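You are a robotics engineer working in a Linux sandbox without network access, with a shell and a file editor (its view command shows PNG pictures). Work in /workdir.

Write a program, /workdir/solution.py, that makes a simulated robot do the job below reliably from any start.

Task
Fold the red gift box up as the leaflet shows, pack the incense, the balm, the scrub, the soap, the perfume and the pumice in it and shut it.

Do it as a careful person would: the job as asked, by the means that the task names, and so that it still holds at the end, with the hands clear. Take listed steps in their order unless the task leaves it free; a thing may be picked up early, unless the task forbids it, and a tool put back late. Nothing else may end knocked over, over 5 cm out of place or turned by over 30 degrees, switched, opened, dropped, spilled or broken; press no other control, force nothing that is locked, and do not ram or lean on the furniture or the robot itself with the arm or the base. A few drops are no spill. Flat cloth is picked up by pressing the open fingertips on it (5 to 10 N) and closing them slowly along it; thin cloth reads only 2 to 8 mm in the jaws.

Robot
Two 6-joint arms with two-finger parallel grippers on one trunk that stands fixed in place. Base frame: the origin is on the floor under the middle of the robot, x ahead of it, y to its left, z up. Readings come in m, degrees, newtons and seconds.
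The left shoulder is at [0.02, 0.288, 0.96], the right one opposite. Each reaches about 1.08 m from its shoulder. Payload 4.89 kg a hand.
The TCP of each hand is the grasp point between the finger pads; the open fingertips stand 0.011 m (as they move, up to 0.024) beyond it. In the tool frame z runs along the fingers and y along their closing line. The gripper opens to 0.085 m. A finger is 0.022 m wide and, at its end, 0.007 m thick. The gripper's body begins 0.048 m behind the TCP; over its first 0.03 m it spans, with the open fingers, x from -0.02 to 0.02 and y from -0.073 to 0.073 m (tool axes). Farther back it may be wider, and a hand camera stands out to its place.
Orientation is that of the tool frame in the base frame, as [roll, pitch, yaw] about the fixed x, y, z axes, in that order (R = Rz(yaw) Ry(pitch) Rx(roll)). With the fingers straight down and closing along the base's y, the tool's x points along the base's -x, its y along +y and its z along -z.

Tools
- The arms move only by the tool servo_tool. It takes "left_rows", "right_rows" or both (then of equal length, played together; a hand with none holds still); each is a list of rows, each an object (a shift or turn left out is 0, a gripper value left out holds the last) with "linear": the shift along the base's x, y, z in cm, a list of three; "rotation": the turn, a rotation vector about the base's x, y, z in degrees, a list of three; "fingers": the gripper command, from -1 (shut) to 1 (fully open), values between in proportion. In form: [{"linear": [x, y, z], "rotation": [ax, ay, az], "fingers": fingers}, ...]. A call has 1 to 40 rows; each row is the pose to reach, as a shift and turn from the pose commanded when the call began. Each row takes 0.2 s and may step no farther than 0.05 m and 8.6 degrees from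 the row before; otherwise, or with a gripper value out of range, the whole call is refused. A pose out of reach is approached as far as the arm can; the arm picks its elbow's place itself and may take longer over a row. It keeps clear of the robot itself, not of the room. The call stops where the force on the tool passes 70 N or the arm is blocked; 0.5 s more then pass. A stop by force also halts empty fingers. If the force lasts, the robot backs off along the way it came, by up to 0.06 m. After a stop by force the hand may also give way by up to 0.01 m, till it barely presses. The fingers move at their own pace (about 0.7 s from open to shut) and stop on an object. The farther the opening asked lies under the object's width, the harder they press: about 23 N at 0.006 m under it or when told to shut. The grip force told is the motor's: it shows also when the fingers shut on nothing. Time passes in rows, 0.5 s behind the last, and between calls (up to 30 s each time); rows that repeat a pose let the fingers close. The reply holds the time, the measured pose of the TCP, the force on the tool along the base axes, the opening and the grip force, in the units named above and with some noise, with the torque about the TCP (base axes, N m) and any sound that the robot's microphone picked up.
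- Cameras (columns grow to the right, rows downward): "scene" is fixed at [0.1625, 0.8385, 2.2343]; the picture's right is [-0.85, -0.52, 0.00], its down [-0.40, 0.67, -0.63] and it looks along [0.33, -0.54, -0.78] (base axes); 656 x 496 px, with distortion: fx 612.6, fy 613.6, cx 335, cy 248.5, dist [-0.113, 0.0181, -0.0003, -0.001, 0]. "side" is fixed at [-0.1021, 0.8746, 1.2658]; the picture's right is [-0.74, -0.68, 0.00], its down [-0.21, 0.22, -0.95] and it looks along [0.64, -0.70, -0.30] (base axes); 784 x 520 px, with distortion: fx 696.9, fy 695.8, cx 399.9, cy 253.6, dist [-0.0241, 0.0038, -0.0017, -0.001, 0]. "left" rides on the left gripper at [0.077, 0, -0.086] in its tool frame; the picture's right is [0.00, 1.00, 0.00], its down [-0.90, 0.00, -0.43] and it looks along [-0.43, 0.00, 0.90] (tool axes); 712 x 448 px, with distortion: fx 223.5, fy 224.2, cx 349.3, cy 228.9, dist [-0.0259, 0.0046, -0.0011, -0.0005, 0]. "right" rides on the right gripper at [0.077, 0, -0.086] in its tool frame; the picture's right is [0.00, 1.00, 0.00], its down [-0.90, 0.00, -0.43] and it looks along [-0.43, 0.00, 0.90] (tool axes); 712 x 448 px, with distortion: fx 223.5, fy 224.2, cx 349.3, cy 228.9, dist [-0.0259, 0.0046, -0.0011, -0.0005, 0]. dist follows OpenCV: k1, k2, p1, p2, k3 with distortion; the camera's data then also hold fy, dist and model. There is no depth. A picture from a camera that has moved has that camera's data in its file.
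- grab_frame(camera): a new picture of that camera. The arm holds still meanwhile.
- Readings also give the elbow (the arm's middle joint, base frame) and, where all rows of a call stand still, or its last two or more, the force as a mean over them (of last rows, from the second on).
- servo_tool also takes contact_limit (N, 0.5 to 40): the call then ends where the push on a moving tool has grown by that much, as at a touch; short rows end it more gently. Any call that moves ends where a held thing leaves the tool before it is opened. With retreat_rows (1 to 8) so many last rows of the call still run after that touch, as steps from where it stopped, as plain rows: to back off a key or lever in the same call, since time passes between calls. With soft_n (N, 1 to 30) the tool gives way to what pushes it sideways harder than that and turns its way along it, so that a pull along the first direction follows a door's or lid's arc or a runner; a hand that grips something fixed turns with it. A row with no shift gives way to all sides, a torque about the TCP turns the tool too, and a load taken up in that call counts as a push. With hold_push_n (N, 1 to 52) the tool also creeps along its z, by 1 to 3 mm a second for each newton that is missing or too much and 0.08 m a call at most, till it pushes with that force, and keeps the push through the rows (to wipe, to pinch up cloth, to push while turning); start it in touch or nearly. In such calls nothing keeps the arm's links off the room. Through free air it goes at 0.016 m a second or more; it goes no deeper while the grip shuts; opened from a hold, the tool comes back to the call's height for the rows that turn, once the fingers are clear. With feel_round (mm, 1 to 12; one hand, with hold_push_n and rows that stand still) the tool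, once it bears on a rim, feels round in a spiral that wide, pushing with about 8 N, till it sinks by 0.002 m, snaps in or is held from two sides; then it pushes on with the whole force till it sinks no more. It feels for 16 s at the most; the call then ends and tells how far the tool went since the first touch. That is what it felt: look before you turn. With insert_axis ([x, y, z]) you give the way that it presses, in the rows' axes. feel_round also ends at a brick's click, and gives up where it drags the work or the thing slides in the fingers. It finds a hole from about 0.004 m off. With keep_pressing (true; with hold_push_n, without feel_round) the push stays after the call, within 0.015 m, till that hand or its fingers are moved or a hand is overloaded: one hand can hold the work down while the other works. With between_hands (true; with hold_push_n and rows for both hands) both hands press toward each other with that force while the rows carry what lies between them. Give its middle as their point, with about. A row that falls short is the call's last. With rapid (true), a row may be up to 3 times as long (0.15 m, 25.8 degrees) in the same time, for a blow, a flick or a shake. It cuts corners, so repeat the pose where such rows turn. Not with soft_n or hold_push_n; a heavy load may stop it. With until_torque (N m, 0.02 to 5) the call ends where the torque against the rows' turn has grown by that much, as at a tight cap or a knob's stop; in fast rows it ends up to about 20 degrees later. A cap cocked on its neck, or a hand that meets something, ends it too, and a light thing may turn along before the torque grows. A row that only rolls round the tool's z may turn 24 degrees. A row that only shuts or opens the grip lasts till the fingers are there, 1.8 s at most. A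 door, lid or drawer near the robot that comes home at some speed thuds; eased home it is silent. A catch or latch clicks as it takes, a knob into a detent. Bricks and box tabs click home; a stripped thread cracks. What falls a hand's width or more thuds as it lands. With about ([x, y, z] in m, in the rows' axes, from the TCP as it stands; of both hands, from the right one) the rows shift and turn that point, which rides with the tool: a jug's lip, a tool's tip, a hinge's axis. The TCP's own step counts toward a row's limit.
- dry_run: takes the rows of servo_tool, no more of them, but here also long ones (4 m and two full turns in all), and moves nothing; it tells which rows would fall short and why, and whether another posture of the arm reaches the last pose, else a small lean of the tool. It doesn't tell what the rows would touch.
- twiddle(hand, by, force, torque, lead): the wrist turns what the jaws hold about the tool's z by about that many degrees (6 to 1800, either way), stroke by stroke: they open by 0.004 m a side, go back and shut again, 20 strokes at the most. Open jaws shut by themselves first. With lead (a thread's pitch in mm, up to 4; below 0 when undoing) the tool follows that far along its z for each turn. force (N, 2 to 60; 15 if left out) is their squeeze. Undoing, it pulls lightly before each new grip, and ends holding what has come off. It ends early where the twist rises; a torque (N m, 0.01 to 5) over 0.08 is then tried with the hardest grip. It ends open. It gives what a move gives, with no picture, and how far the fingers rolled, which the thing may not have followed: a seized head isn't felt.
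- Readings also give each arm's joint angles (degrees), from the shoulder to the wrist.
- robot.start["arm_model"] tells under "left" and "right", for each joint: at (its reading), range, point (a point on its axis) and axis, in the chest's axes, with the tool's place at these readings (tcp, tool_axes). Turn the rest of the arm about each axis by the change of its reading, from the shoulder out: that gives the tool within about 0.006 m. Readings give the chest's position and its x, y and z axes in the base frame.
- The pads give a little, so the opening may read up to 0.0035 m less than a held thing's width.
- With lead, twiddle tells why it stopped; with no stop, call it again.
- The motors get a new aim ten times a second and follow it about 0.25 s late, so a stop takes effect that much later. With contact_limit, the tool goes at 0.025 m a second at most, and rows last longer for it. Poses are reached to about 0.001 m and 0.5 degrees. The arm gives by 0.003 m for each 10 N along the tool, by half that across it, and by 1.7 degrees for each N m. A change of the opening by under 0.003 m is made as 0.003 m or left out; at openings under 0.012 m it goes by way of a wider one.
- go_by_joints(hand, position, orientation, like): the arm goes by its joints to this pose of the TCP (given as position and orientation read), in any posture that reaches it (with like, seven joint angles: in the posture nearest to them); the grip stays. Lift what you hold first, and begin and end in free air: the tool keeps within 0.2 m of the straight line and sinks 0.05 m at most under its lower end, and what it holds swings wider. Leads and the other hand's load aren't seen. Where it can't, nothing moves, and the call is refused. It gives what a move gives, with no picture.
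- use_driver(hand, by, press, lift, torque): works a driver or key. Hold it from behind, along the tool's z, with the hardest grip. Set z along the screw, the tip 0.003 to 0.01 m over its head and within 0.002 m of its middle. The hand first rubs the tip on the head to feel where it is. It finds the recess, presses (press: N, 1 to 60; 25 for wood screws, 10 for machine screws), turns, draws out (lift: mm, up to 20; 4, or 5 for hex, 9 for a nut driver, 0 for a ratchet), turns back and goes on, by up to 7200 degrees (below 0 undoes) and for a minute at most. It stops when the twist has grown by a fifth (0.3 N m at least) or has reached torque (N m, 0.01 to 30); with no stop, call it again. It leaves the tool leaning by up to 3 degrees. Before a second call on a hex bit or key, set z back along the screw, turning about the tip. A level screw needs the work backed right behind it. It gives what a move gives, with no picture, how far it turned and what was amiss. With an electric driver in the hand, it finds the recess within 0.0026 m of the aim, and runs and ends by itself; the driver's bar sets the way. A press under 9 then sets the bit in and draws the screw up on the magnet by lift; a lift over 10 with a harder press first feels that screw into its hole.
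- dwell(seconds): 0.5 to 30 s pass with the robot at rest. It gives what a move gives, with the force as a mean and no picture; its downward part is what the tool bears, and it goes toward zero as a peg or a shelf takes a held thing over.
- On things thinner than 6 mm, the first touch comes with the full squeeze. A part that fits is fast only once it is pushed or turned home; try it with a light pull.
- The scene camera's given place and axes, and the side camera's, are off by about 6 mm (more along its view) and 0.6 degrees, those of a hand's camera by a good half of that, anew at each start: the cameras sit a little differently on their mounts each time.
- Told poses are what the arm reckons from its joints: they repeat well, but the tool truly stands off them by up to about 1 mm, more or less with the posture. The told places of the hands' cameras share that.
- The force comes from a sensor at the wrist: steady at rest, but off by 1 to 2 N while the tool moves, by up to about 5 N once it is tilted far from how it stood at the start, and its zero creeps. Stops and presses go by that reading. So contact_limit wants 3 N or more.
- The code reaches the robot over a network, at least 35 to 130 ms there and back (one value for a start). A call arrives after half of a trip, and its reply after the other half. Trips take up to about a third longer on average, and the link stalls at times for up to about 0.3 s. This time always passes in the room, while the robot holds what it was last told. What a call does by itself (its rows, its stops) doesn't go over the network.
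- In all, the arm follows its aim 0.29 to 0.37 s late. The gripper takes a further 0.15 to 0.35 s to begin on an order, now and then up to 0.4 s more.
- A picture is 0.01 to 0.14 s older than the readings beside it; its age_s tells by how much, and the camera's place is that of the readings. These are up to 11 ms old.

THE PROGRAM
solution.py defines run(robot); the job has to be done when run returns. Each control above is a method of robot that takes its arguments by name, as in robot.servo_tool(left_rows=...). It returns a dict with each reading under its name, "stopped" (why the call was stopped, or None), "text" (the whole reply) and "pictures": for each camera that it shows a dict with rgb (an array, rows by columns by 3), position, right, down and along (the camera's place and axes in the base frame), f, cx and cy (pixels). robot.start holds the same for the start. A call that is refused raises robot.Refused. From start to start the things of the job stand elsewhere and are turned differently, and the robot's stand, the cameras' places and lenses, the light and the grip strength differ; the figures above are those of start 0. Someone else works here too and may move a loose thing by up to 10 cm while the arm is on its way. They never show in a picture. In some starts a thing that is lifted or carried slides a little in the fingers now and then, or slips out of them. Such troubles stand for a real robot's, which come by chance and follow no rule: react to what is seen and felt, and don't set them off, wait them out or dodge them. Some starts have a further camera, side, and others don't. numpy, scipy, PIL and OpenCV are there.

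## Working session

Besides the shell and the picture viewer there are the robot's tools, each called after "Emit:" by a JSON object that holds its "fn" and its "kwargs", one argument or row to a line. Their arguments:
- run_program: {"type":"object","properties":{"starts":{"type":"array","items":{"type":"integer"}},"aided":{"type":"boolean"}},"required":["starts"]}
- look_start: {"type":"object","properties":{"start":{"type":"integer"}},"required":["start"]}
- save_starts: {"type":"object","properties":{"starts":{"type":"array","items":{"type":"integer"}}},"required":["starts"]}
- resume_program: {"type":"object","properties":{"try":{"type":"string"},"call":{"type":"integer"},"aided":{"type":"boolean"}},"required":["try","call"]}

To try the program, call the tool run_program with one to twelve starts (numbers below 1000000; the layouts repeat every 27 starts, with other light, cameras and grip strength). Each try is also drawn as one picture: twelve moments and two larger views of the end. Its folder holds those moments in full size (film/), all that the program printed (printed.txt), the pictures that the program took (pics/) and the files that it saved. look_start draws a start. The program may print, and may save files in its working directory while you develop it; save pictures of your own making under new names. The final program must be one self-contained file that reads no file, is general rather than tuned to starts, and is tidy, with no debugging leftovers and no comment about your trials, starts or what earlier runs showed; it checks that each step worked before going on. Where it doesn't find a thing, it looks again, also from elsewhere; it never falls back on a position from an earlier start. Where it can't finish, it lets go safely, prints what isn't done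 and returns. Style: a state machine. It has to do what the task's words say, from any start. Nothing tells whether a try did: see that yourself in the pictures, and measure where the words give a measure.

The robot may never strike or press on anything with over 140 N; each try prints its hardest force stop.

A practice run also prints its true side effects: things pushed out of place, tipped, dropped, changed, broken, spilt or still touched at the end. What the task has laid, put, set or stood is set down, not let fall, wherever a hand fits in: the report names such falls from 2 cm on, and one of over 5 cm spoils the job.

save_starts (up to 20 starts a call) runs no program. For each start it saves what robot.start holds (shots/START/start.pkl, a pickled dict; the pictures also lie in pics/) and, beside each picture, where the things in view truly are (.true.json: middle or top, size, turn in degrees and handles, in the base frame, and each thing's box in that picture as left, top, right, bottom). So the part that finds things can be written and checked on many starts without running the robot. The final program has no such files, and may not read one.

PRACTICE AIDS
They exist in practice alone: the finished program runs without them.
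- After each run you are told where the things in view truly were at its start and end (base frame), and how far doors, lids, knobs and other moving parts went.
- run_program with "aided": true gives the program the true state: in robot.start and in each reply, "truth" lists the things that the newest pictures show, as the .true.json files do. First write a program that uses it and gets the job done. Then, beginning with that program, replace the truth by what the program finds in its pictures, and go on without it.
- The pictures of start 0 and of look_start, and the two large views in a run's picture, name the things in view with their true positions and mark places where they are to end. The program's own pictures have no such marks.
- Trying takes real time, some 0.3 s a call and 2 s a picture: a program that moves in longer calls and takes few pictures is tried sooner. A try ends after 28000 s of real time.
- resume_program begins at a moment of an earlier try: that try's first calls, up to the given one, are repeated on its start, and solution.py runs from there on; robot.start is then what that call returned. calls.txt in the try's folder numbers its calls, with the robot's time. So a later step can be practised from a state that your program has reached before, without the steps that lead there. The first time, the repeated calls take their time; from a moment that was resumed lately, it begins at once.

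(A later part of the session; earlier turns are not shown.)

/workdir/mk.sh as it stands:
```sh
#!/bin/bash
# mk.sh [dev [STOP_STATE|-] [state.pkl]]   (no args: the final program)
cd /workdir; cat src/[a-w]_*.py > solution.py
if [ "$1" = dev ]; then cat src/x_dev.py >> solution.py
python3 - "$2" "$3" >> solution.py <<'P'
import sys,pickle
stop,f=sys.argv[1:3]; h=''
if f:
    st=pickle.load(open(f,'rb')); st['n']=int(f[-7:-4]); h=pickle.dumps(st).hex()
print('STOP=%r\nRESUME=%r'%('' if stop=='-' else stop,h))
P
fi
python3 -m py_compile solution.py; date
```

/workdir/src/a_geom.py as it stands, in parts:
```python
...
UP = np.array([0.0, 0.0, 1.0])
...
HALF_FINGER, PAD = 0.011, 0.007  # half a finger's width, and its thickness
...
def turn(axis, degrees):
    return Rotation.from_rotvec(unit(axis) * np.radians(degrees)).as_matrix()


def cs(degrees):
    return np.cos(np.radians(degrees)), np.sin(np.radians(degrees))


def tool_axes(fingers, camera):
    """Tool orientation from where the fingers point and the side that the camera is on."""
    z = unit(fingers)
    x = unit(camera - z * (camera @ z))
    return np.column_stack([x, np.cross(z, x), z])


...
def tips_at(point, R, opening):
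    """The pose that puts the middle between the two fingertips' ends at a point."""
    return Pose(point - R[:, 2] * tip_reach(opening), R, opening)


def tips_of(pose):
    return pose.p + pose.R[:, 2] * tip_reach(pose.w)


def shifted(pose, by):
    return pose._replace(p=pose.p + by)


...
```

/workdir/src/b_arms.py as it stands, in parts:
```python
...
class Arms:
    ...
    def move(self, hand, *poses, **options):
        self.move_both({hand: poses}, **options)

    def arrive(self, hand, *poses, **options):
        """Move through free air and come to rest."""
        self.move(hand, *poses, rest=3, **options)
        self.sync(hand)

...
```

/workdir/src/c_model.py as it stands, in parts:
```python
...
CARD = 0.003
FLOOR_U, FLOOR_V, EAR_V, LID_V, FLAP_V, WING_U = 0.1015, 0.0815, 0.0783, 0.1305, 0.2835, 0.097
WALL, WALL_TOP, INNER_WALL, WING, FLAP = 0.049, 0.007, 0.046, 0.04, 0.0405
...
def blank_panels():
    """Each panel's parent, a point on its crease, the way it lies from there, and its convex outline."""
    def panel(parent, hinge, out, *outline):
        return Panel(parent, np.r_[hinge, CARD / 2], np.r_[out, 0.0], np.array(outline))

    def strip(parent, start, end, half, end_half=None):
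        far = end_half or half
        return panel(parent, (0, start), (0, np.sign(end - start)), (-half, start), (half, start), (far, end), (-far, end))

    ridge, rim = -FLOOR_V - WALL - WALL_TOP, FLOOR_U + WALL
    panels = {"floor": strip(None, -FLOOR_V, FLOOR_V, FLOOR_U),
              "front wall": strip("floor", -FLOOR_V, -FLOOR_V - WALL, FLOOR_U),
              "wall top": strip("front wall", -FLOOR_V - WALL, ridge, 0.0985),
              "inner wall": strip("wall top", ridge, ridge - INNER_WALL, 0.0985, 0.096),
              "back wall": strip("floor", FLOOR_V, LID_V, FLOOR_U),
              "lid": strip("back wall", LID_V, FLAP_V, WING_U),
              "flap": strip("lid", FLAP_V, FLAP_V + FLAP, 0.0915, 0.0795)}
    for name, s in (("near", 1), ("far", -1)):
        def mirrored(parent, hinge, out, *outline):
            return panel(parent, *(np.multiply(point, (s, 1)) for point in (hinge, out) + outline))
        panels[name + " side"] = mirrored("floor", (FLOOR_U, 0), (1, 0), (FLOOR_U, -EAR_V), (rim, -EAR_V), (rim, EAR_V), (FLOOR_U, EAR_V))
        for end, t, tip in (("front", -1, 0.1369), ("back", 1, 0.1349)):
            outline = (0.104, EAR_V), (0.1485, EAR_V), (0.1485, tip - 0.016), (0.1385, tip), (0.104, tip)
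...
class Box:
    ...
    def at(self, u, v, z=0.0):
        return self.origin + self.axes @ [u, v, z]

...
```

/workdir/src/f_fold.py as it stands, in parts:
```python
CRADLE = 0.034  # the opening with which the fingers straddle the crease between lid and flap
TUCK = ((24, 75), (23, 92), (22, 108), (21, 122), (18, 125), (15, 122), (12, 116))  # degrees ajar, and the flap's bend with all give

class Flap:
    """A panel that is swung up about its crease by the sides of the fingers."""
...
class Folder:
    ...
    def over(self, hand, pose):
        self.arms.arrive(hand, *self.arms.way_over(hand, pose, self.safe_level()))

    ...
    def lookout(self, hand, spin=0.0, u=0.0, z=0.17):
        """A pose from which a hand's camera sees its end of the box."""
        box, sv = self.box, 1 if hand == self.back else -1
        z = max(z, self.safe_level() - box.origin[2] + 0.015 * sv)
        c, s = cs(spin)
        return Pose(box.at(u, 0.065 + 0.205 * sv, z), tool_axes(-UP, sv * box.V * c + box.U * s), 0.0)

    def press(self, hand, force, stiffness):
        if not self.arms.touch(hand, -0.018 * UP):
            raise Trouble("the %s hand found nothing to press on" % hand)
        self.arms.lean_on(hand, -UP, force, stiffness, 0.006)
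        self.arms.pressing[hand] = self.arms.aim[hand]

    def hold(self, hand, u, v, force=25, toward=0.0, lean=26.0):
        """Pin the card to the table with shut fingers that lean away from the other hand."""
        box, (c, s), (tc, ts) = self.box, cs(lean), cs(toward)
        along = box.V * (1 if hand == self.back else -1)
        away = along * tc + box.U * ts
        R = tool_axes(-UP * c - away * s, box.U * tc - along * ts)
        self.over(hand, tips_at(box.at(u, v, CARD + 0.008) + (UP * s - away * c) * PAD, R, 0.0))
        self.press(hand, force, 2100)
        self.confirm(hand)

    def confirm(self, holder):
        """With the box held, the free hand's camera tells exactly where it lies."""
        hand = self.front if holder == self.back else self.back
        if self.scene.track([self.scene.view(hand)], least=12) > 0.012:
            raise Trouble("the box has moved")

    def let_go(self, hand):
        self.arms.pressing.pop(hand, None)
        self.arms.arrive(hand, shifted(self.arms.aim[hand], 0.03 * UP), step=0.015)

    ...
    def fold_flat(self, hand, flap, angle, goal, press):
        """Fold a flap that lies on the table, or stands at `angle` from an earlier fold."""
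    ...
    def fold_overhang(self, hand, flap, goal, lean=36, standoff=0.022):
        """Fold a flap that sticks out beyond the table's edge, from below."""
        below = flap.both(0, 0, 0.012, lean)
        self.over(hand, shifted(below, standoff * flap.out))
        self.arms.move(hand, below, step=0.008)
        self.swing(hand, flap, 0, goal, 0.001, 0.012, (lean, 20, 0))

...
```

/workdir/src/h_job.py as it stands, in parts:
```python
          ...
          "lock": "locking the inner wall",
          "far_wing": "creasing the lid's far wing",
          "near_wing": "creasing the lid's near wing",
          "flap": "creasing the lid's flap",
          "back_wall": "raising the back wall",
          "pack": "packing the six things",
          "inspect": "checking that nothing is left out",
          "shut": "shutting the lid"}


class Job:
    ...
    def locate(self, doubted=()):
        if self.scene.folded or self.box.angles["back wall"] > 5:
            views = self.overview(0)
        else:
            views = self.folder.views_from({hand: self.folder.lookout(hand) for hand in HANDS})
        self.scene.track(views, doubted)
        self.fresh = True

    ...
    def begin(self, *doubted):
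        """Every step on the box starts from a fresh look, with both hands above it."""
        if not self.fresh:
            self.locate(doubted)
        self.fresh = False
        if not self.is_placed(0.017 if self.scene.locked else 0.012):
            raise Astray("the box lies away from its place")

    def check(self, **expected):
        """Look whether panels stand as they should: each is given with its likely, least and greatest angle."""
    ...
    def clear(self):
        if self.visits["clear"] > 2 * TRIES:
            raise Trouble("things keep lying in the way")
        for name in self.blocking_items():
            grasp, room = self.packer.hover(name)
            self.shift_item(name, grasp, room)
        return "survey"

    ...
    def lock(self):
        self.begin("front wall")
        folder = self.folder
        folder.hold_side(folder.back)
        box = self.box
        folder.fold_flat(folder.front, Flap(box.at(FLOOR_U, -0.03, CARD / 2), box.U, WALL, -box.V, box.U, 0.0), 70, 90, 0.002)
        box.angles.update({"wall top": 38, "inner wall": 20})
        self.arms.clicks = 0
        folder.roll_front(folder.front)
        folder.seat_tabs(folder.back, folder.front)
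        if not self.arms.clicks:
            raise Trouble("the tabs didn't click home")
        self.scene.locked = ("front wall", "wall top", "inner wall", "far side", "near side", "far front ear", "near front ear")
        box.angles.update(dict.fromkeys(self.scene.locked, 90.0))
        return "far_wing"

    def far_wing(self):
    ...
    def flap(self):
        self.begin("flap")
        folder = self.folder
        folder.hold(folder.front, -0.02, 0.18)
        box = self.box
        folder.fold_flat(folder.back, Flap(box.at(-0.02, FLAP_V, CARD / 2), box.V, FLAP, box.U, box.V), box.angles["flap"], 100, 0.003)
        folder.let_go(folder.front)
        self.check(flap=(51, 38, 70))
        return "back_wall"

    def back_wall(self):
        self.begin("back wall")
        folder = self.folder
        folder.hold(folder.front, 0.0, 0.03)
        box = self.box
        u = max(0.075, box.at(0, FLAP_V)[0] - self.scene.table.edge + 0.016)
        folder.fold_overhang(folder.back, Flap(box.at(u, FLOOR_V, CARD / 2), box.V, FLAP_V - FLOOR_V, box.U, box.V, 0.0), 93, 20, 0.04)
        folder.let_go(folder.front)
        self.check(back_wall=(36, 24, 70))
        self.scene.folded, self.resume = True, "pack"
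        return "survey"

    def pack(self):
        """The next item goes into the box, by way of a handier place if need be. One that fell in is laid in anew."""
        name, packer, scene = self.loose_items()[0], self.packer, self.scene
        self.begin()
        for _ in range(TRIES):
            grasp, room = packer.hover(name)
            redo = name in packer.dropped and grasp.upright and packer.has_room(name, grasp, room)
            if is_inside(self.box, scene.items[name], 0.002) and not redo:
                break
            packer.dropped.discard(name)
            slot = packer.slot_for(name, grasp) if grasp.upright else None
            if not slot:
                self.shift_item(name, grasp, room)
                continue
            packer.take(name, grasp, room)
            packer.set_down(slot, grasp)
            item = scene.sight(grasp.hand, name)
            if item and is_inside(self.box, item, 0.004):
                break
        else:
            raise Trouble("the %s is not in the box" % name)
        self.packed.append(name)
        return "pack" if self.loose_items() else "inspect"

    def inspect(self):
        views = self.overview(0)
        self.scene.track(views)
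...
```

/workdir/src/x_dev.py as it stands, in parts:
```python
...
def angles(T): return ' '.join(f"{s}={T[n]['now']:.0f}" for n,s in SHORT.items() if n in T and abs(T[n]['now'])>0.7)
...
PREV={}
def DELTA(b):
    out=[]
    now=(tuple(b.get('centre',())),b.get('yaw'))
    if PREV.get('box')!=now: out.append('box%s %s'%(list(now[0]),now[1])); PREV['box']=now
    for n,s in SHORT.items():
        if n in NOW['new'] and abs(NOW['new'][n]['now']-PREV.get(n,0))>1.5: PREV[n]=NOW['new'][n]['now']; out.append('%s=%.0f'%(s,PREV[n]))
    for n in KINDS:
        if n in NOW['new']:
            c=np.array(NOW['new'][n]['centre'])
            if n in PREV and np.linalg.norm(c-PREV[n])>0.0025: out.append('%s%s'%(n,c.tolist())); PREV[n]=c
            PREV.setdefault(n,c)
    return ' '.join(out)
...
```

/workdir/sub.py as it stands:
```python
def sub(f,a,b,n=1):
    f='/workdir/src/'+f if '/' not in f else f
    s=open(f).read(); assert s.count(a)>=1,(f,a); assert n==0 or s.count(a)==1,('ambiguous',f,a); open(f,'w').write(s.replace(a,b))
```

View /workdir/dev/a.png

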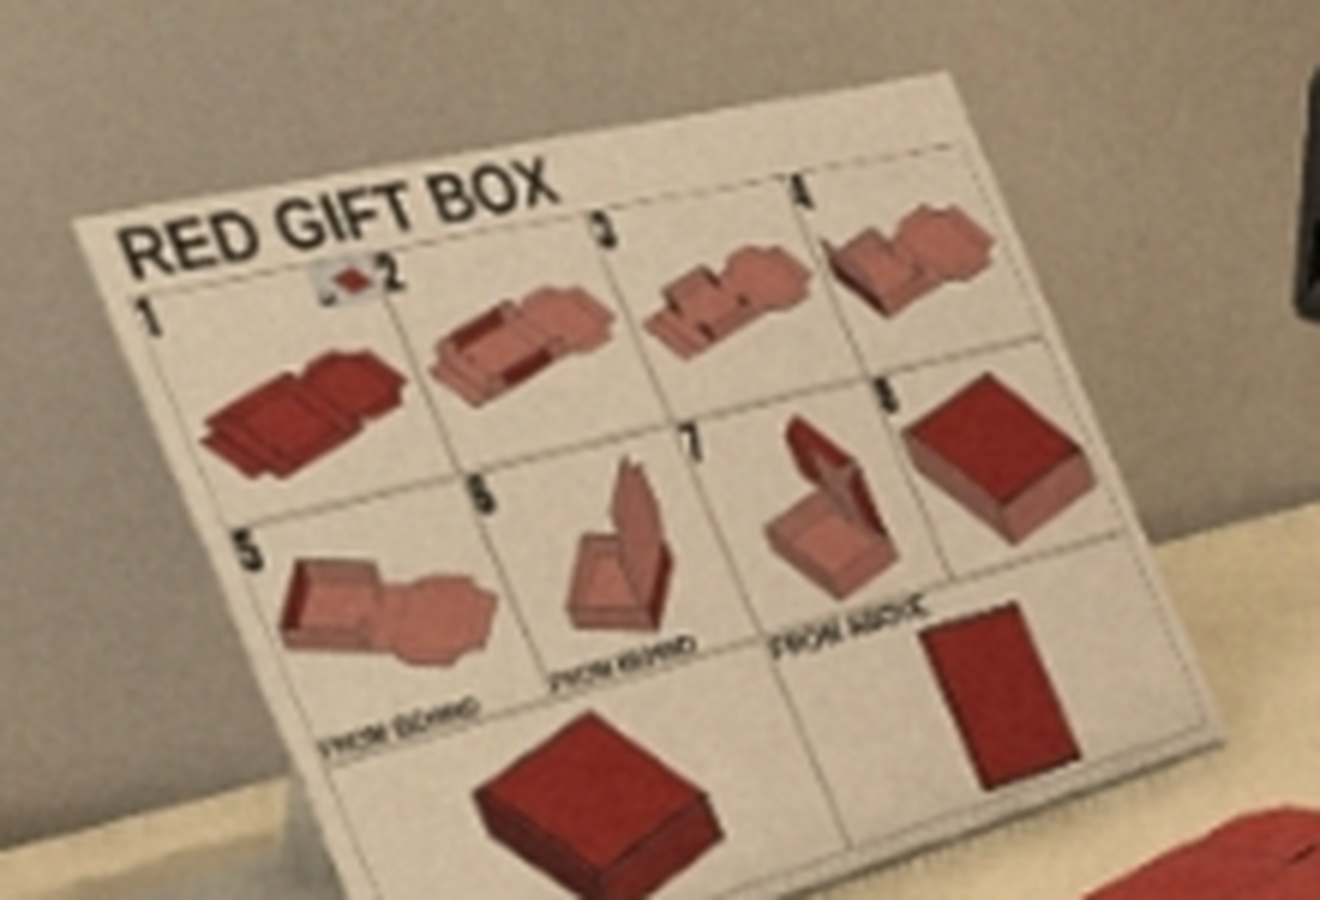

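```bash
cd /workdir && cp -r src bak/src7 && cat lg.sh && python3 - <<'P'
import glob,pickle,numpy as np
for d in sorted(glob.glob('runs/04[456]_*')):
    out=[]
    for f in sorted(glob.glob(d+'/state_*.pkl'),key=lambda f:int(f.split('_')[-1][:-4])):
        st=pickle.load(open(f,'rb'))
        if st['state'] in('far_side','lock','far_wing','near_wing','back_wall') or (st['state']=='survey' and st['resume']=='pack' and not st['packed']):
            o,h,a=st['box']; V=np.array([np.cos(np.radians(h)),np.sin(np.radians(h))])
            out.append('%s@%s %.0f/%.0f'%(st['state'][:6],f[-7:-4],1000*(o[0]-st['table']['edge']),1000*(o[0]+0.324*V[0]-st['table']['edge']))+(' bw%.0f'%a['back wall'] if st['state']=='survey' else ''))
    print(d[5:],'|',' '.join(out[:7]))
P
```

```text
#!/bin/bash
# lg.sh RUN [from [to]] : brief log (no servo lines); lg.sh -v RUN from to : all lines; lg.sh -t RUN: troubles only
V=0; if [ "$1" = -v ]; then V=1; shift; fi
if [ "$1" = -t ]; then for d in /workdir/runs/$2*; do echo "== $d $(tail -1 $d/log.txt | cut -c1-40)"; grep "TROUBLE\|heard\|passed\|blocked" $d/log.txt | grep -v "click, click" | cut -c1-${W:-170}; done; exit; fi
for d in /workdir/runs/$1*; do echo "== $d"; awk -v a=${2:-0} -v b=${3:-99999} -v V=$V '{ if ($1 ~ /^[0-9]+$/) n=$1; if (n>=a && n<=b && (V || $3!="." || /heard|blocked|passed/)) print }' $d/log.txt | cut -c1-${W:-200}; done
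044_start0 | far_si@108 58/62 lock@201 63/66 far_wi@239 63/67 near_w@265 67/69 back_w@301 67/70 survey@315 66/70 bw33
044_start1 | far_si@097 52/57 lock@190 55/60 far_wi@229 55/62 near_w@252 59/68 back_w@287 59/71 survey@300 59/69 bw33
044_start14 | far_si@097 53/59 lock@190 56/62 far_wi@231 55/62 near_w@257 60/70 back_w@292 61/71 survey@305 62/75 bw32
044_start20 | far_si@139 57/55 lock@232 60/58 far_wi@273 60/57 near_w@300 64/61 back_w@335 64/63 survey@348 64/64 bw32
044_start24 | far_si@108 60/60 lock@198 62/63 far_wi@236 63/65 near_w@259 67/67 back_w@292 67/68 survey@306 67/69 bw33
044_start4 | far_si@096 59/56 lock@192 62/59 far_wi@232 62/58 near_w@256 67/65 back_w@291 67/66 survey@305 67/66 bw33
044_start7 | far_si@108 55/53 lock@199 58/56 far_wi@236 58/57 near_w@260 62/63 back_w@295 62/64 survey@308 64/65 bw33
044_start9 | far_si@075 57/52 lock@169 59/54 far_wi@209 59/57 near_w@233 64/63 back_w@268 63/64 survey@281 64/63 bw33
045_start11 | far_si@121 56/55 lock@213 59/58 far_wi@251 58/56 near_w@277 64/61 back_w@312 64/63 survey@325 63/61 bw33
045_start14 | far_si@145 53/58 lock@241 56/62 far_wi@278 55/64 near_w@302 59/67 back_w@337 60/69 survey@350 60/69 bw33
045_start16 | far_si@125 53/57 lock@220 56/63 far_wi@259 54/58 near_w@283 58/65 back_w@319 59/65 survey@332 59/66 bw32
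045_start20 | far_si@152 57/54 lock@245 61/59 far_wi@283 60/59 near_w@309 64/64 back_w@345 65/66 survey@359 64/67 bw33
045_start23 | far_si@099 49/50 lock@193 52/53 far_wi@232 53/54 near_w@255 58/62 back_w@290 58/63 survey@303 56/62 bw33
045_start25 | far_si@094 56/54 lock@192 59/57 far_wi@235 59/58 near_w@261 64/62 back_w@296 64/63 survey@310 63/64 bw33
045_start6 | far_si@108 53/59 lock@200 55/62 far_wi@237 54/63 near_w@262 58/68 back_w@297 60/71 survey@311 58/70 bw33
045_start8 | far_si@122 55/59 lock@217 57/62 far_wi@254 58/63 near_w@278 61/67 back_w@313 61/68 survey@326 61/65 bw34
046_start10 | far_si@081 59/56 lock@172 61/59 far_wi@209 61/60 near_w@235 66/61 back_w@269 66/63 survey@282 65/63 bw33
046_start12 | far_si@084 56/56 lock@176 58/58 far_wi@214 59/57 near_w@239 62/60 back_w@275 63/61 survey@288 63/61 bw33
046_start13 | far_si@103 56/58 lock@196 57/61 far_wi@237 57/62 near_w@263 59/67 back_w@298 60/68 survey@311 61/67 bw33
046_start15 | far_si@115 56/57 lock@207 59/60 far_wi@246 60/62 near_w@271 65/67 back_w@305 62/68 survey@318 65/68 bw33
046_start17 | far_si@083 56/53 lock@176 58/56 far_wi@215 57/54 near_w@239 63/59 back_w@275 63/61 survey@288 62/61 bw33
046_start18 | far_si@094 60/59 lock@187 63/62 far_wi@225 62/60 near_w@250 67/67 back_w@286 68/70 survey@299 67/69 bw33
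046_start19 | far_si@092 56/55 lock@180 58/57 far_wi@219 57/58 near_w@244 62/64 back_w@280 63/65 survey@293 61/67 bw32
046_start2 | far_si@084 54/54 lock@180 56/57 far_wi@219 54/54 near_w@246 59/57 back_w@280 57/60 survey@294 59/60 bw33
046_start21 | far_si@108 58/60 lock@202 61/63 far_wi@242 61/61 near_w@268 66/67 back_w@303 66/69 survey@317 65/68 bw33
046_start22 | far_si@093 58/61 lock@183 60/64 far_wi@222 61/65 near_w@248 64/67 back_w@282 64/69 survey@295 63/70 bw33
046_start26 | far_si@095 55/53 lock@187 58/56 far_wi@224 59/59 near_w@250 63/65 back_w@286 64/67 survey@299 64/69 bw33
046_start5 | far_si@097 58/57 lock@188 61/61 far_wi@225 62/62 near_w@248 66/66 back_w@282 66/67 survey@295 65/66 bw35
```

```bash
cd /workdir && cat sub.py && python3 - <<'P'
from sub import sub
sub('c_model.py','''    panels = {"floor": strip(None, -FLOOR_V, FLOOR_V, FLOOR_U),''','''    panels = {"floor": strip(None, FLOOR_V, -FLOOR_V, FLOOR_U),''')
sub('c_model.py','''strip("floor", FLOOR_V, LID_V, FLOOR_U)''','''strip(None, FLOOR_V, LID_V, FLOOR_U)''')
sub('c_model.py','''    """Each panel's parent, a point on its crease, the way it lies from there, and its convex outline."""''','''    """Each panel's parent, a point on its crease, the way it lies from there, and its convex outline.

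    The floor and the back wall have no parent: both turn against the table, about the crease between them."""''')
sub('f_fold.py','''    def hold(self, hand, u, v, force=25, toward=0.0, lean=26.0):
        """Pin the card to the table with shut fingers that lean away from the other hand."""
        box, (c, s), (tc, ts) = self.box, cs(lean), cs(toward)
        along = box.V * (1 if hand == self.back else -1)
        away = along * tc + box.U * ts
        R = tool_axes(-UP * c - away * s, box.U * tc - along * ts)
        self.over(hand, tips_at(box.at(u, v, CARD + 0.008) + (UP * s - away * c) * PAD, R, 0.0))
        self.press(hand, force, 2100)
        self.confirm(hand)
''','''    def pin(self, hand, u, v, toward=0.0, lean=26.0):
        """A pose just over the flat card, with shut fingers that lean away from the other hand."""
        box, (c, s), (tc, ts) = self.box, cs(lean), cs(toward)
        along = box.V * (1 if hand == self.back else -1)
        away = along * tc + box.U * ts
        R = tool_axes(-UP * c - away * s, box.U * tc - along * ts)
        return tips_at(box.at(u, v, CARD + 0.008) + (UP * s - away * c) * PAD, R, 0.0)

    def hold(self, hand, u, v, force=25, **leaning):
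        """Pin the card to the table."""
        self.over(hand, self.pin(hand, u, v, **leaning))
        self.press(hand, force, 2100)
        self.confirm(hand)

    def with_lid(self, pose):
        """Poses that take a fingertip round the back wall's crease, from the table to above the raised lid."""
        arm, axis = tips_of(pose) - self.box.at(0, FLOOR_V, CARD / 2), np.cross(self.box.V, UP)
        return [shifted(pose, turn(axis, angle) @ arm - arm) for angle in range(0, 53, 4)]

    def hold_lid(self, u, v, **leaning):
        """Rock the box back onto its lid and pin that to the table."""
        path = self.with_lid(self.pin(self.front, u, v, **leaning))[::-1]
        self.over(self.front, path[0])
        self.box.angles.update(ROCKED_BACK)
        self.arms.move(self.front, *path, rest=2)
        self.press(self.front, 25, 2100)
        self.confirm(self.front)

    def free_lid(self):
        """With the other hand out of the way, let the lid rise and the tray come down again."""
        self.box.angles.update(ON_FLOOR)
        self.over(self.back, self.lookout(self.back))
        self.arms.pressing.clear()
        self.arms.arrive(self.front, *self.with_lid(self.arms.aim[self.front]))
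''')
sub('f_fold.py','''TUCK = (''','''ON_FLOOR, ROCKED_BACK = {"floor": 0, "back wall": 33}, {"floor": 25, "back wall": 0}  # once the back wall is creased
TUCK = (''')
sub('h_job.py','''          "far_wing": "creasing the lid's far wing",
          "near_wing": "creasing the lid's near wing",
          "flap": "creasing the lid's flap",
          "back_wall": "raising the back wall",
''','''          "back_wall": "raising the back wall",
          "far_wing": "folding in the lid's far wing",
          "near_wing": "folding in the lid's near wing",
          "flap": "folding in the lid's flap",
''')
s=open('src/h_job.py').read()
a=s.index('        return "far_wing"\n'); b=s.index('    def pack(self):')
s=s[:a]+'''        return "back_wall"

    def back_wall(self):
        self.begin("back wall")
        folder = self.folder
        folder.hold(folder.front, 0.0, 0.03)
        box = self.box
        u = max(0.07, box.at(0, FLAP_V + FLAP)[0] - self.scene.table.edge + 0.014)
        flap = Flap(box.at(u, FLOOR_V, CARD / 2), box.V, FLAP_V + FLAP - FLOOR_V, box.U, box.V, 0.0)
        folder.fold_overhang(folder.back, flap, 93, 20, 0.03)
        folder.let_go(folder.front)
        self.check(back_wall=(33, 22, 50))
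        return "far_wing"

    def far_wing(self):
        self.begin("far wing", "back wall")
        folder = self.folder
        folder.hold_lid(0.02, 0.1865, toward=35, lean=30)
        box = self.box
        folder.fold_flat(folder.back, Flap(box.at(-WING_U, 0.2215, CARD / 2), -box.U, WING, box.V, box.U), box.angles["far wing"], 178, 0.0025)
        folder.free_lid()
        self.check(far_wing=(92, 82, 110), back_wall=(33, 0, 50))
        return "near_wing"

    def near_wing(self):
        self.begin("near wing", "back wall")
        folder = self.folder
        folder.hold_lid(-0.02, 0.18)
        box = self.box
        folder.fold_overhang(folder.back, Flap(box.at(WING_U, 0.2215, CARD / 2), box.U, WING, box.V, box.U, 0.0), 178)
        folder.free_lid()
        self.check(near_wing=(92, 82, 110), back_wall=(33, 0, 50))
        return "flap"

    def flap(self):
        self.begin("flap", "back wall")
        folder = self.folder
        folder.hold_lid(-0.02, 0.18)
        box = self.box
        folder.fold_flat(folder.back, Flap(box.at(-0.02, FLAP_V, CARD / 2), box.V, FLAP, box.U, box.V), box.angles["flap"], 100, 0.003)
        folder.free_lid()
        self.check(flap=(51, 38, 70), back_wall=(33, 0, 50))
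        self.scene.folded, self.resume = True, "pack"
        return "survey"

'''+s[b:]
s=s.replace('''if self.scene.folded or self.box.angles["back wall"] > 5:''','''if self.scene.folded:''')
open('src/h_job.py','w').write(s)
sub('x_dev.py',"""    if PREV.get('box')!=now: out.append('box%s %s'%(list(now[0]),now[1])); PREV['box']=now""","""    if PREV.get('box')!=now: out.append('box%s %s t%s'%(list(now[0]),now[1],b.get('tilt'))); PREV['box']=now""")
import pickle
for r,n in (('046_start2',219),('046_start5',225)):
    st=pickle.load(open(f'runs/{r}/state_{n}.pkl','rb')); st['state']='back_wall'; st['model']=st['model']
    pickle.dump(st,open(f'dev/bw_{n}.pkl','wb'))
P
./mk.sh dev survey dev/bw_219.pkl
```

```text
def sub(f,a,b,n=1):
    f='/workdir/src/'+f if '/' not in f else f
    s=open(f).read(); assert s.count(a)>=1,(f,a); assert n==0 or s.count(a)==1,('ambiguous',f,a); open(f,'w').write(s.replace(a,b))
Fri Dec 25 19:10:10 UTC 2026
```

Emit:
{"fn": "resume_program", "kwargs": {
  "try": "046_start2",
  "call": 219,
  "aided": true
}}

```text
start 2: the program ran to its end; ended at 771 s after 114 calls; force stops 0; side effects: none; picture: runs/047_start2/film.png
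truly, at the start (base frame, m): red gift box middle [0.779, 0.007, 0.741], turned 177.0 degrees; incense middle [0.77, 0.267, 0.751], turned 22.0 degrees; red gift box inside top [0.779, 0.005, 0.743], turned 177.0 degrees; balm middle [0.898, 0.388, 0.751], turned 151.0 degrees; scrub middle [0.947, 0.276, 0.751], turned -88.0 degrees; soap middle [0.766, -0.461, 0.75], turned 28.0 degrees; perfume middle [0.832, -0.363, 0.751], turned 36.0 degrees; pumice middle [0.97, -0.352, 0.749], turned -153.0 degrees; red gift box right front ear middle [0.659, 0.121, 0.741], turned to -0.0 degrees (shut 90.0, open 0.0); red gift box right side middle [0.653, 0.013, 0.741], turned to 0.0 degrees (shut 90.0, open 0.0); red gift box right lid wing middle [0.653, -0.197, 0.741], turned to 0.0 degrees (shut 90.0, open 0.0); red gift box inner wall middle [0.787, 0.168, 0.741], turned to -0.0 degrees (shut 90.0, open 0.0); red gift box wall top middle [0.786, 0.141, 0.741], turned to -0.0 degrees (shut 90.0, open 0.0); red gift box front wall middle [0.785, 0.113, 0.741], turned to -0.0 degrees (shut 90.0, open 0.0); red gift box right back ear middle [0.648, -0.092, 0.741], turned to 0.0 degrees (shut 90.0, open 0.0); red gift box lid middle [0.769, -0.2, 0.741], turned to 0.0 degrees (shut 90.0, open 0.0)
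truly, at the end (base frame, m): red gift box middle [0.692, 0.027, 0.781], turned -179.0 degrees; incense middle [0.765, 0.326, 0.751], turned 22.0 degrees; red gift box inside top [0.692, 0.024, 0.782], turned -179.0 degrees; balm middle [0.898, 0.388, 0.751], turned 151.0 degrees; scrub middle [0.947, 0.276, 0.751], turned -88.0 degrees; soap middle [0.766, -0.461, 0.75], turned 28.0 degrees; perfume middle [0.832, -0.363, 0.751], turned 36.0 degrees; pumice middle [0.97, -0.352, 0.749], turned -153.0 degrees; red gift box wall top middle [0.691, 0.071, 0.862], turned to 93.2 degrees (shut 90.0, open 0.0); red gift box front wall middle [0.691, 0.086, 0.843], turned to 89.4 degrees (shut 90.0, open 0.0); red gift box inner wall middle [0.691, 0.08, 0.839], turned to 86.0 degrees (shut 90.0, open 0.0); red gift box left front ear middle [0.763, 0.084, 0.841], turned to 89.6 degrees (shut 90.0, open 0.0); red gift box right front ear middle [0.619, 0.082, 0.841], turned to 89.6 degrees (shut 90.0, open 0.0); red gift box lid flap middle [0.695, -0.258, 0.758], turned to 56.1 degrees (shut 90.0, open 0.0); red gift box lid middle [0.694, -0.17, 0.742], turned to -0.2 degrees (shut 90.0, open 0.0); red gift box left lid wing middle [0.791, -0.172, 0.76], turned to 91.7 degrees (shut 90.0, open 0.0)
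truly, parts that move: red gift box right front ear turns from 90 (shut) to 0 (open) degrees: -0 at the start, -29.8 to 167.3 on the way, 89.6 at the end; red gift box right side turns from 90 (shut) to 0 (open) degrees: 0 at the start, 0 to 147.8 on the way, 89.6 at the end; red gift box right lid wing turns from 90 (shut) to 0 (open) degrees: 0 at the start, 0 to 172 on the way, 91.3 at the end; red gift box inner wall turns from 90 (shut) to 0 (open) degrees: -0 at the start, -0 to 111.2 on the way, 86 at the end; red gift box wall top turns from 90 (shut) to 0 (open) degrees: -0 at the start, -0 to 94.9 on the way, 93.2 at the end; red gift box front wall turns from 90 (shut) to 0 (open) degrees: -0 at the start, -0.1 to 90.7 on the way, 89.4 at the end; red gift box right back ear turns from 90 (shut) to 0 (open) degrees: 0 at the start, -29.8 to 166.9 on the way, 86.6 at the end; red gift box lid turns from 90 (shut) to 0 (open) degrees: 0 at the start, -0.6 to 0.1 on the way, -0.2 at the end
Trouble in folding in the lid's flap: the back wall stands at -3 degrees
Trouble in folding in the lid's flap: the back wall stands at -3 degrees
```

```bash
cd /workdir && W=190 ./lg.sh -v 047 219 400 | cut -c1-190
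```

```text
== /workdir/runs/047_start2
 220   490   . views_from<locate l F[0. 0. 0.] w0.0 r F[-0. -0.  1.] w0.0 box[0.689, 0.04, 0.742] -180.0 t0 rfe=90 lfe=90 fw=89 wt=94 iw=86 
 222   490 track 2 [0.6905 0.0387 0.7406] -90.1 err [ 1.4 -0.9  0.6] -0.23 n144 mv 4.2  
 223   495   . over<hold l F[-0.  0. -1.] w0.0 rs=90 ls=92 rbe=87 lbe=89 
 224   497   . touch<press l F[-0.  0.  1.] w0.0 box[0.689, 0.04, 0.741] -180.0 t0 row 6 (left hand): TOUCH as much
 225   499   . lean_on<press l F[ 6. -1. 22.] w0.0  
 226   501   . lean_on<press l F[ 7. -1. 25.] w0.0  
 227   501 track 1 [0.6913 0.0388 0.7406] -90.2 err [ 1.9 -0.8  0.6] -0.46 n77 mv 1.0  
 228   504   . over<fold_overhang r F[ 0. -0.  2.] w0.0 box[0.69, 0.04, 0.741] -180.0 t0 
 229   505   . fold_overhang<back_wall r F[4. 2. 2.] w0.0  
 230   514   . swing<fold_overhang r F[-0.  1.  0.] w0.0 bw=36 flap=2 
 231   523   . swing<fold_overhang r F[0. 1. 3.] w0.0 box[0.691, 0.04, 0.741] -180.0 t0 rbe=89 bw=84 
 232   524   . swing<fold_overhang r F[0. 1. 2.] w0.0  
 233   530   . swing<fold_overhang r F[ 0. -0.  2.] w0.0 rbe=87 bw=33 
 234   532   . let_go<back_wall l F[ 0.  0. -0.] w0.0 box[0.69, 0.04, 0.741] -180.0 t0 
 235   536   . views_from<locate l F[ 0. -0.  0.] w0.0 r F[ 0. -0.  0.] w0.0  
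 237   536 track 2 [0.6916 0.0389 0.7406] -89.7 err [ 1.6 -0.9  0.6] 0.34 n119 mv 3.0 back wall=33/33 
 237   536 STATE -> far_wing 
 238   542   . over<hold_lid l F[-0.  1. -0.] w0.0  
 239   546   . hold_lid<far_wing l F[0. 0. 1.] w0.0 box[0.69, 0.033, 0.773] -179.0 t23 bw=29 
 240   548   . touch<press l F[0. 0. 2.] w0.0 box[0.69, 0.029, 0.782] -179.0 t29 row 6 (left hand): TOUCH as much
 241   550   . lean_on<press l F[ 4. -3. 20.] w0.0  
 242   552   . lean_on<press l F[ 5. -3. 26.] w0.0  
 243   552 track 1 [0.6921 0.0387 0.7406] -89.7 err [2.  1.1 0.6] -0.30 n86 mv 0.5 back wall=0/29 
 244   558   . over<lift_flat r F[-1. -0.  1.] w50.4  
 245   559   . lift_flat<fold_flat r F[-0.  0.  1.] w50.4  
 246   561   . lean_on<lift_flat r F[-1.  1.  3.] w50.4 box[0.69, 0.028, 0.782] -179.0 t29 
 247   562   . lean_on<lift_flat r F[-1.  1.  3.] w50.4  
 248   564   . lean_on<lift_flat r F[2. 2. 6.] w50.8  
 249   566   . lift_flat<fold_flat r F[-1.  0.  2.] w50.4  
 250   567   . lean_on<lift_flat r F[-4. -1.  2.] w50.4  
 251   569   . lean_on<lift_flat r F[-8.  0.  1.] w50.4  
 252   571   . lift_flat<fold_flat r F[-9.  1.  1.] w50.4 box[0.691, 0.028, 0.782] -179.0 t29 lw=8 
 253   574   . lift_flat<fold_flat r F[-11.  -1.   1.] w50.4 lw=34 
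 254   580   . swing<fold_flat r F[ 0.  0. 11.] w51.2 lw=172 
 255   582   . swing<fold_flat r F[-0. -0.  1.] w50.4 lw=92 
 256   587   . over<free_lid r F[-1.  0.  1.] w0.0  
 257   591   . free_lid<far_wing l F[ 0.  1. -1.] w0.0 box[0.691, 0.029, 0.781] -179.0 t29 
 258   598   . views_from<locate l F[1. 0. 0.] w0.0 r F[-1. -0.  0.] w0.0  
 260   598 track 2 [0.6925 0.0384 0.7406] -89.7 err [2.3 2.4 0.6] -0.48 n81 mv 0.6 back wall=0/29 far wing=95/92 
 260   598 STATE -> near_wing 
 261   603   . over<hold_lid l F[0. 0. 0.] w0.0  
 262   607   . hold_lid<near_wing l F[ 1.  0. -0.] w0.0  
 263   609   . touch<press l F[0. 0. 2.] w0.0 box[0.691, 0.028, 0.781] -179.0 t29 row 6 (left hand): TOUCH as much
 264   610   . lean_on<press l F[ 6. -2. 20.] w0.0 box[0.691, 0.028, 0.782] -179.0 t29 
 265   612   . lean_on<press l F[ 8. -3. 26.] w0.0  
 266   612 track 1 [0.6933 0.0379 0.7406] -89.9 err [2.4 1.1 0.6] -0.40 n78 mv 1.1 back wall=0/29 
 267   618   . over<fold_overhang r F[-4.  2.  2.] w0.0  
 268   619   . fold_overhang<near_wing r F[0. 2. 1.] w0.0  
 269   625   . swing<fold_overhang r F[ 2. -1.  9.] w0.0 rw=172 
 270   628   . swing<fold_overhang r F[-2.  1.  1.] w0.0 rw=91 
 271   634   . over<free_lid r F[-0. -0.  1.] w0.0  
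 272   638   . free_lid<near_wing l F[ 1.  0. -0.] w0.0 box[0.691, 0.028, 0.781] -179.0 t29 
 273   642   . views_from<locate l F[1. 0. 1.] w0.0 r F[-1. -0.  1.] w0.0  
 275   642 track 2 [0.6931 0.0379 0.7406] -89.7 err [3.  2.3 0.6] -0.61 n79 mv 0.8 back wall=0/29 near wing=94/91 
 275   642 STATE -> flap 
 276   647   . over<hold_lid l F[0. 0. 0.] w0.0  
 277   651   . hold_lid<flap l F[0. 0. 0.] w0.0  
 278   653   . touch<press l F[ 0. -0.  2.] w0.0  row 6 (left hand): TOUCH as much
 279   655   . lean_on<press l F[ 6. -3. 19.] w0.0 box[0.691, 0.028, 0.782] -179.0 t29 
 280   657   . lean_on<press l F[ 8. -3. 25.] w0.0  
 281   657 track 1 [0.6932 0.0382 0.7406] -89.7 err [2.1 1.5 0.6] -0.25 n65 mv 0.4 back wall=0/29 
 282   660   . over<lift_flat r F[-1. -0.  1.] w50.4  
 283   662   . lift_flat<fold_flat r F[-1. -0.  1.] w50.4  
 284   663   . lean_on<lift_flat r F[-0.  0.  1.] w50.4  
 285   665   . lean_on<lift_flat r F[1. 1. 4.] w50.4  
 286   666   . lean_on<lift_flat r F[0. 1. 6.] w50.4  
 287   668   . lift_flat<fold_flat r F[-0.  1.  2.] w50.4  
 288   670   . lean_on<lift_flat r F[-0.  3.  2.] w50.4  
 289   671   . lean_on<lift_flat r F[-0.  6.  2.] w50.4  
 290   673   . lean_on<lift_flat r F[-1.  9.  2.] w50.4  
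 291   675   . lift_flat<fold_flat r F[2. 9. 1.] w50.4 flap=10 
 292   678   . lift_flat<fold_flat r F[-2. 11.  1.] w50.4 box[0.692, 0.028, 0.782] -179.0 t29 flap=33 
 293   682   . swing<fold_flat r F[-1.  4.  4.] w50.4 flap=101 
 294   684   . swing<fold_flat r F[-0. -0.  1.] w50.4 flap=51 
 295   686   . over<free_lid r F[-1. -0.  1.] w0.0  
 296   691   . free_lid<flap l F[ 0.  1. -0.] w0.0 box[0.692, 0.028, 0.781] -179.0 t29 
 297   695   . views_from<locate l F[0. 0. 0.] w0.0 r F[-1. -0.  0.] w0.0  
 299   695 track 2 [0.6964 0.0393 0.7406] -90.4 err [4.6 4.3 0.6] -1.09 n57 mv 4.4 back wall=-3/29 flap=57/51 
 299   695 TROUBLE flap the back wall stands at -3 degrees -> flap
 300   698   . views_from<locate l F[1. 0. 1.] w0.0 r F[-1. -0.  1.] w0.0  
 302   698 track 2 [0.6928 0.0385 0.7406] -89.5 err [0.4 2.8 0.6] 0.13 n54 mv 5.0 back wall=0/29 flap=52/51 
 303   703   . over<hold_lid l F[ 0.  0. -0.] w0.0 box[0.691, 0.038, 0.741] -179.0 t0 bw=31 
 304   707   . hold_lid<flap l F[ 1. -0.  0.] w0.0 box[0.691, 0.032, 0.773] -179.0 t23 bw=29 
 305   709   . touch<press l F[1. 1. 1.] w0.0 box[0.692, 0.027, 0.782] -179.0 t29 row 6 (left hand): TOUCH as much
 306   711   . lean_on<press l F[ 6. -2. 19.] w0.0  
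 307   712   . lean_on<press l F[ 7. -3. 25.] w0.0  
 308   712 track 1 [0.693  0.0374 0.7406] -89.5 err [1.6 1.6 0.6] -0.27 n48 mv 1.1 back wall=0/29 
 309   716   . over<fold_flat r F[-1.  0.  1.] w50.0  
 310   719   . swing<fold_flat r F[0. 3. 4.] w50.4 flap=103 
 311   721   . swing<fold_flat r F[-1. -0.  0.] w50.0 flap=54 
 312   724   . over<free_lid r F[-0. -0.  1.] w0.0  
 313   728   . free_lid<flap l F[ 1.  1. -0.] w0.0 box[0.692, 0.027, 0.781] -179.0 t29 
 314   733   . views_from<locate l F[0. 0. 0.] w0.0 r F[-1.  0.  0.] w0.0  
 316   733 track 2 [0.6991 0.0378 0.7406] -91.0 err [8.1 3.2 0.6] -1.90 n53 mv 8.3 back wall=-3/29 flap=58/54 
 316   733 TROUBLE flap the back wall stands at -3 degrees -> flap
 317   736   . views_from<locate l F[1. 0. 0.] w0.0 r F[-1. -0.  1.] w0.0  
 319   736 track 2 [0.6929 0.0375 0.7406] -89.5 err [0.5 2.8 0.6] 0.13 n52 mv 8.4 back wall=0/29 flap=55/54 
 320   741   . over<hold_lid l F[0. 0. 0.] w0.0 box[0.692, 0.038, 0.741] -179.0 t0 bw=31 
 321   745   . hold_lid<flap l F[0. 0. 0.] w0.0 box[0.692, 0.031, 0.773] -179.0 t23 bw=29 
 322   747   . touch<press l F[0. 0. 2.] w0.0 box[0.692, 0.026, 0.782] -179.0 t29 row 6 (left hand): TOUCH as much
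 323   749   . lean_on<press l F[ 6. -2. 20.] w0.0  
 324   750   . lean_on<press l F[ 8. -3. 26.] w0.0  
 325   750 track 1 [0.6928 0.037  0.7406] -89.5 err [1.2 2.2 0.6] -0.16 n47 mv 0.5 back wall=0/29 
 326   753   . over<fold_flat r F[-1. -0.  0.] w50.4  
 327   756   . swing<fold_flat r F[0. 3. 4.] w50.8 flap=102 
 328   759   . swing<fold_flat r F[-0. -0.  1.] w50.8 flap=56 
 329   761   . over<free_lid r F[-1. -0.  1.] w0.0  
 330   766   . free_lid<flap l F[1. 0. 0.] w0.0 box[0.692, 0.027, 0.781] -179.0 t29 
 331   771   . views_from<locate l F[ 1. -0.  1.] w0.0 r F[-1.  0.  1.] w0.0  
 333   771 track 2 [0.6941 0.0365 0.7406] -89.7 err [3.2 2.4 0.6] -0.62 n61 mv 1.6 back wall=0/29 flap=57/56 
 333   771 STATE -> survey 
```

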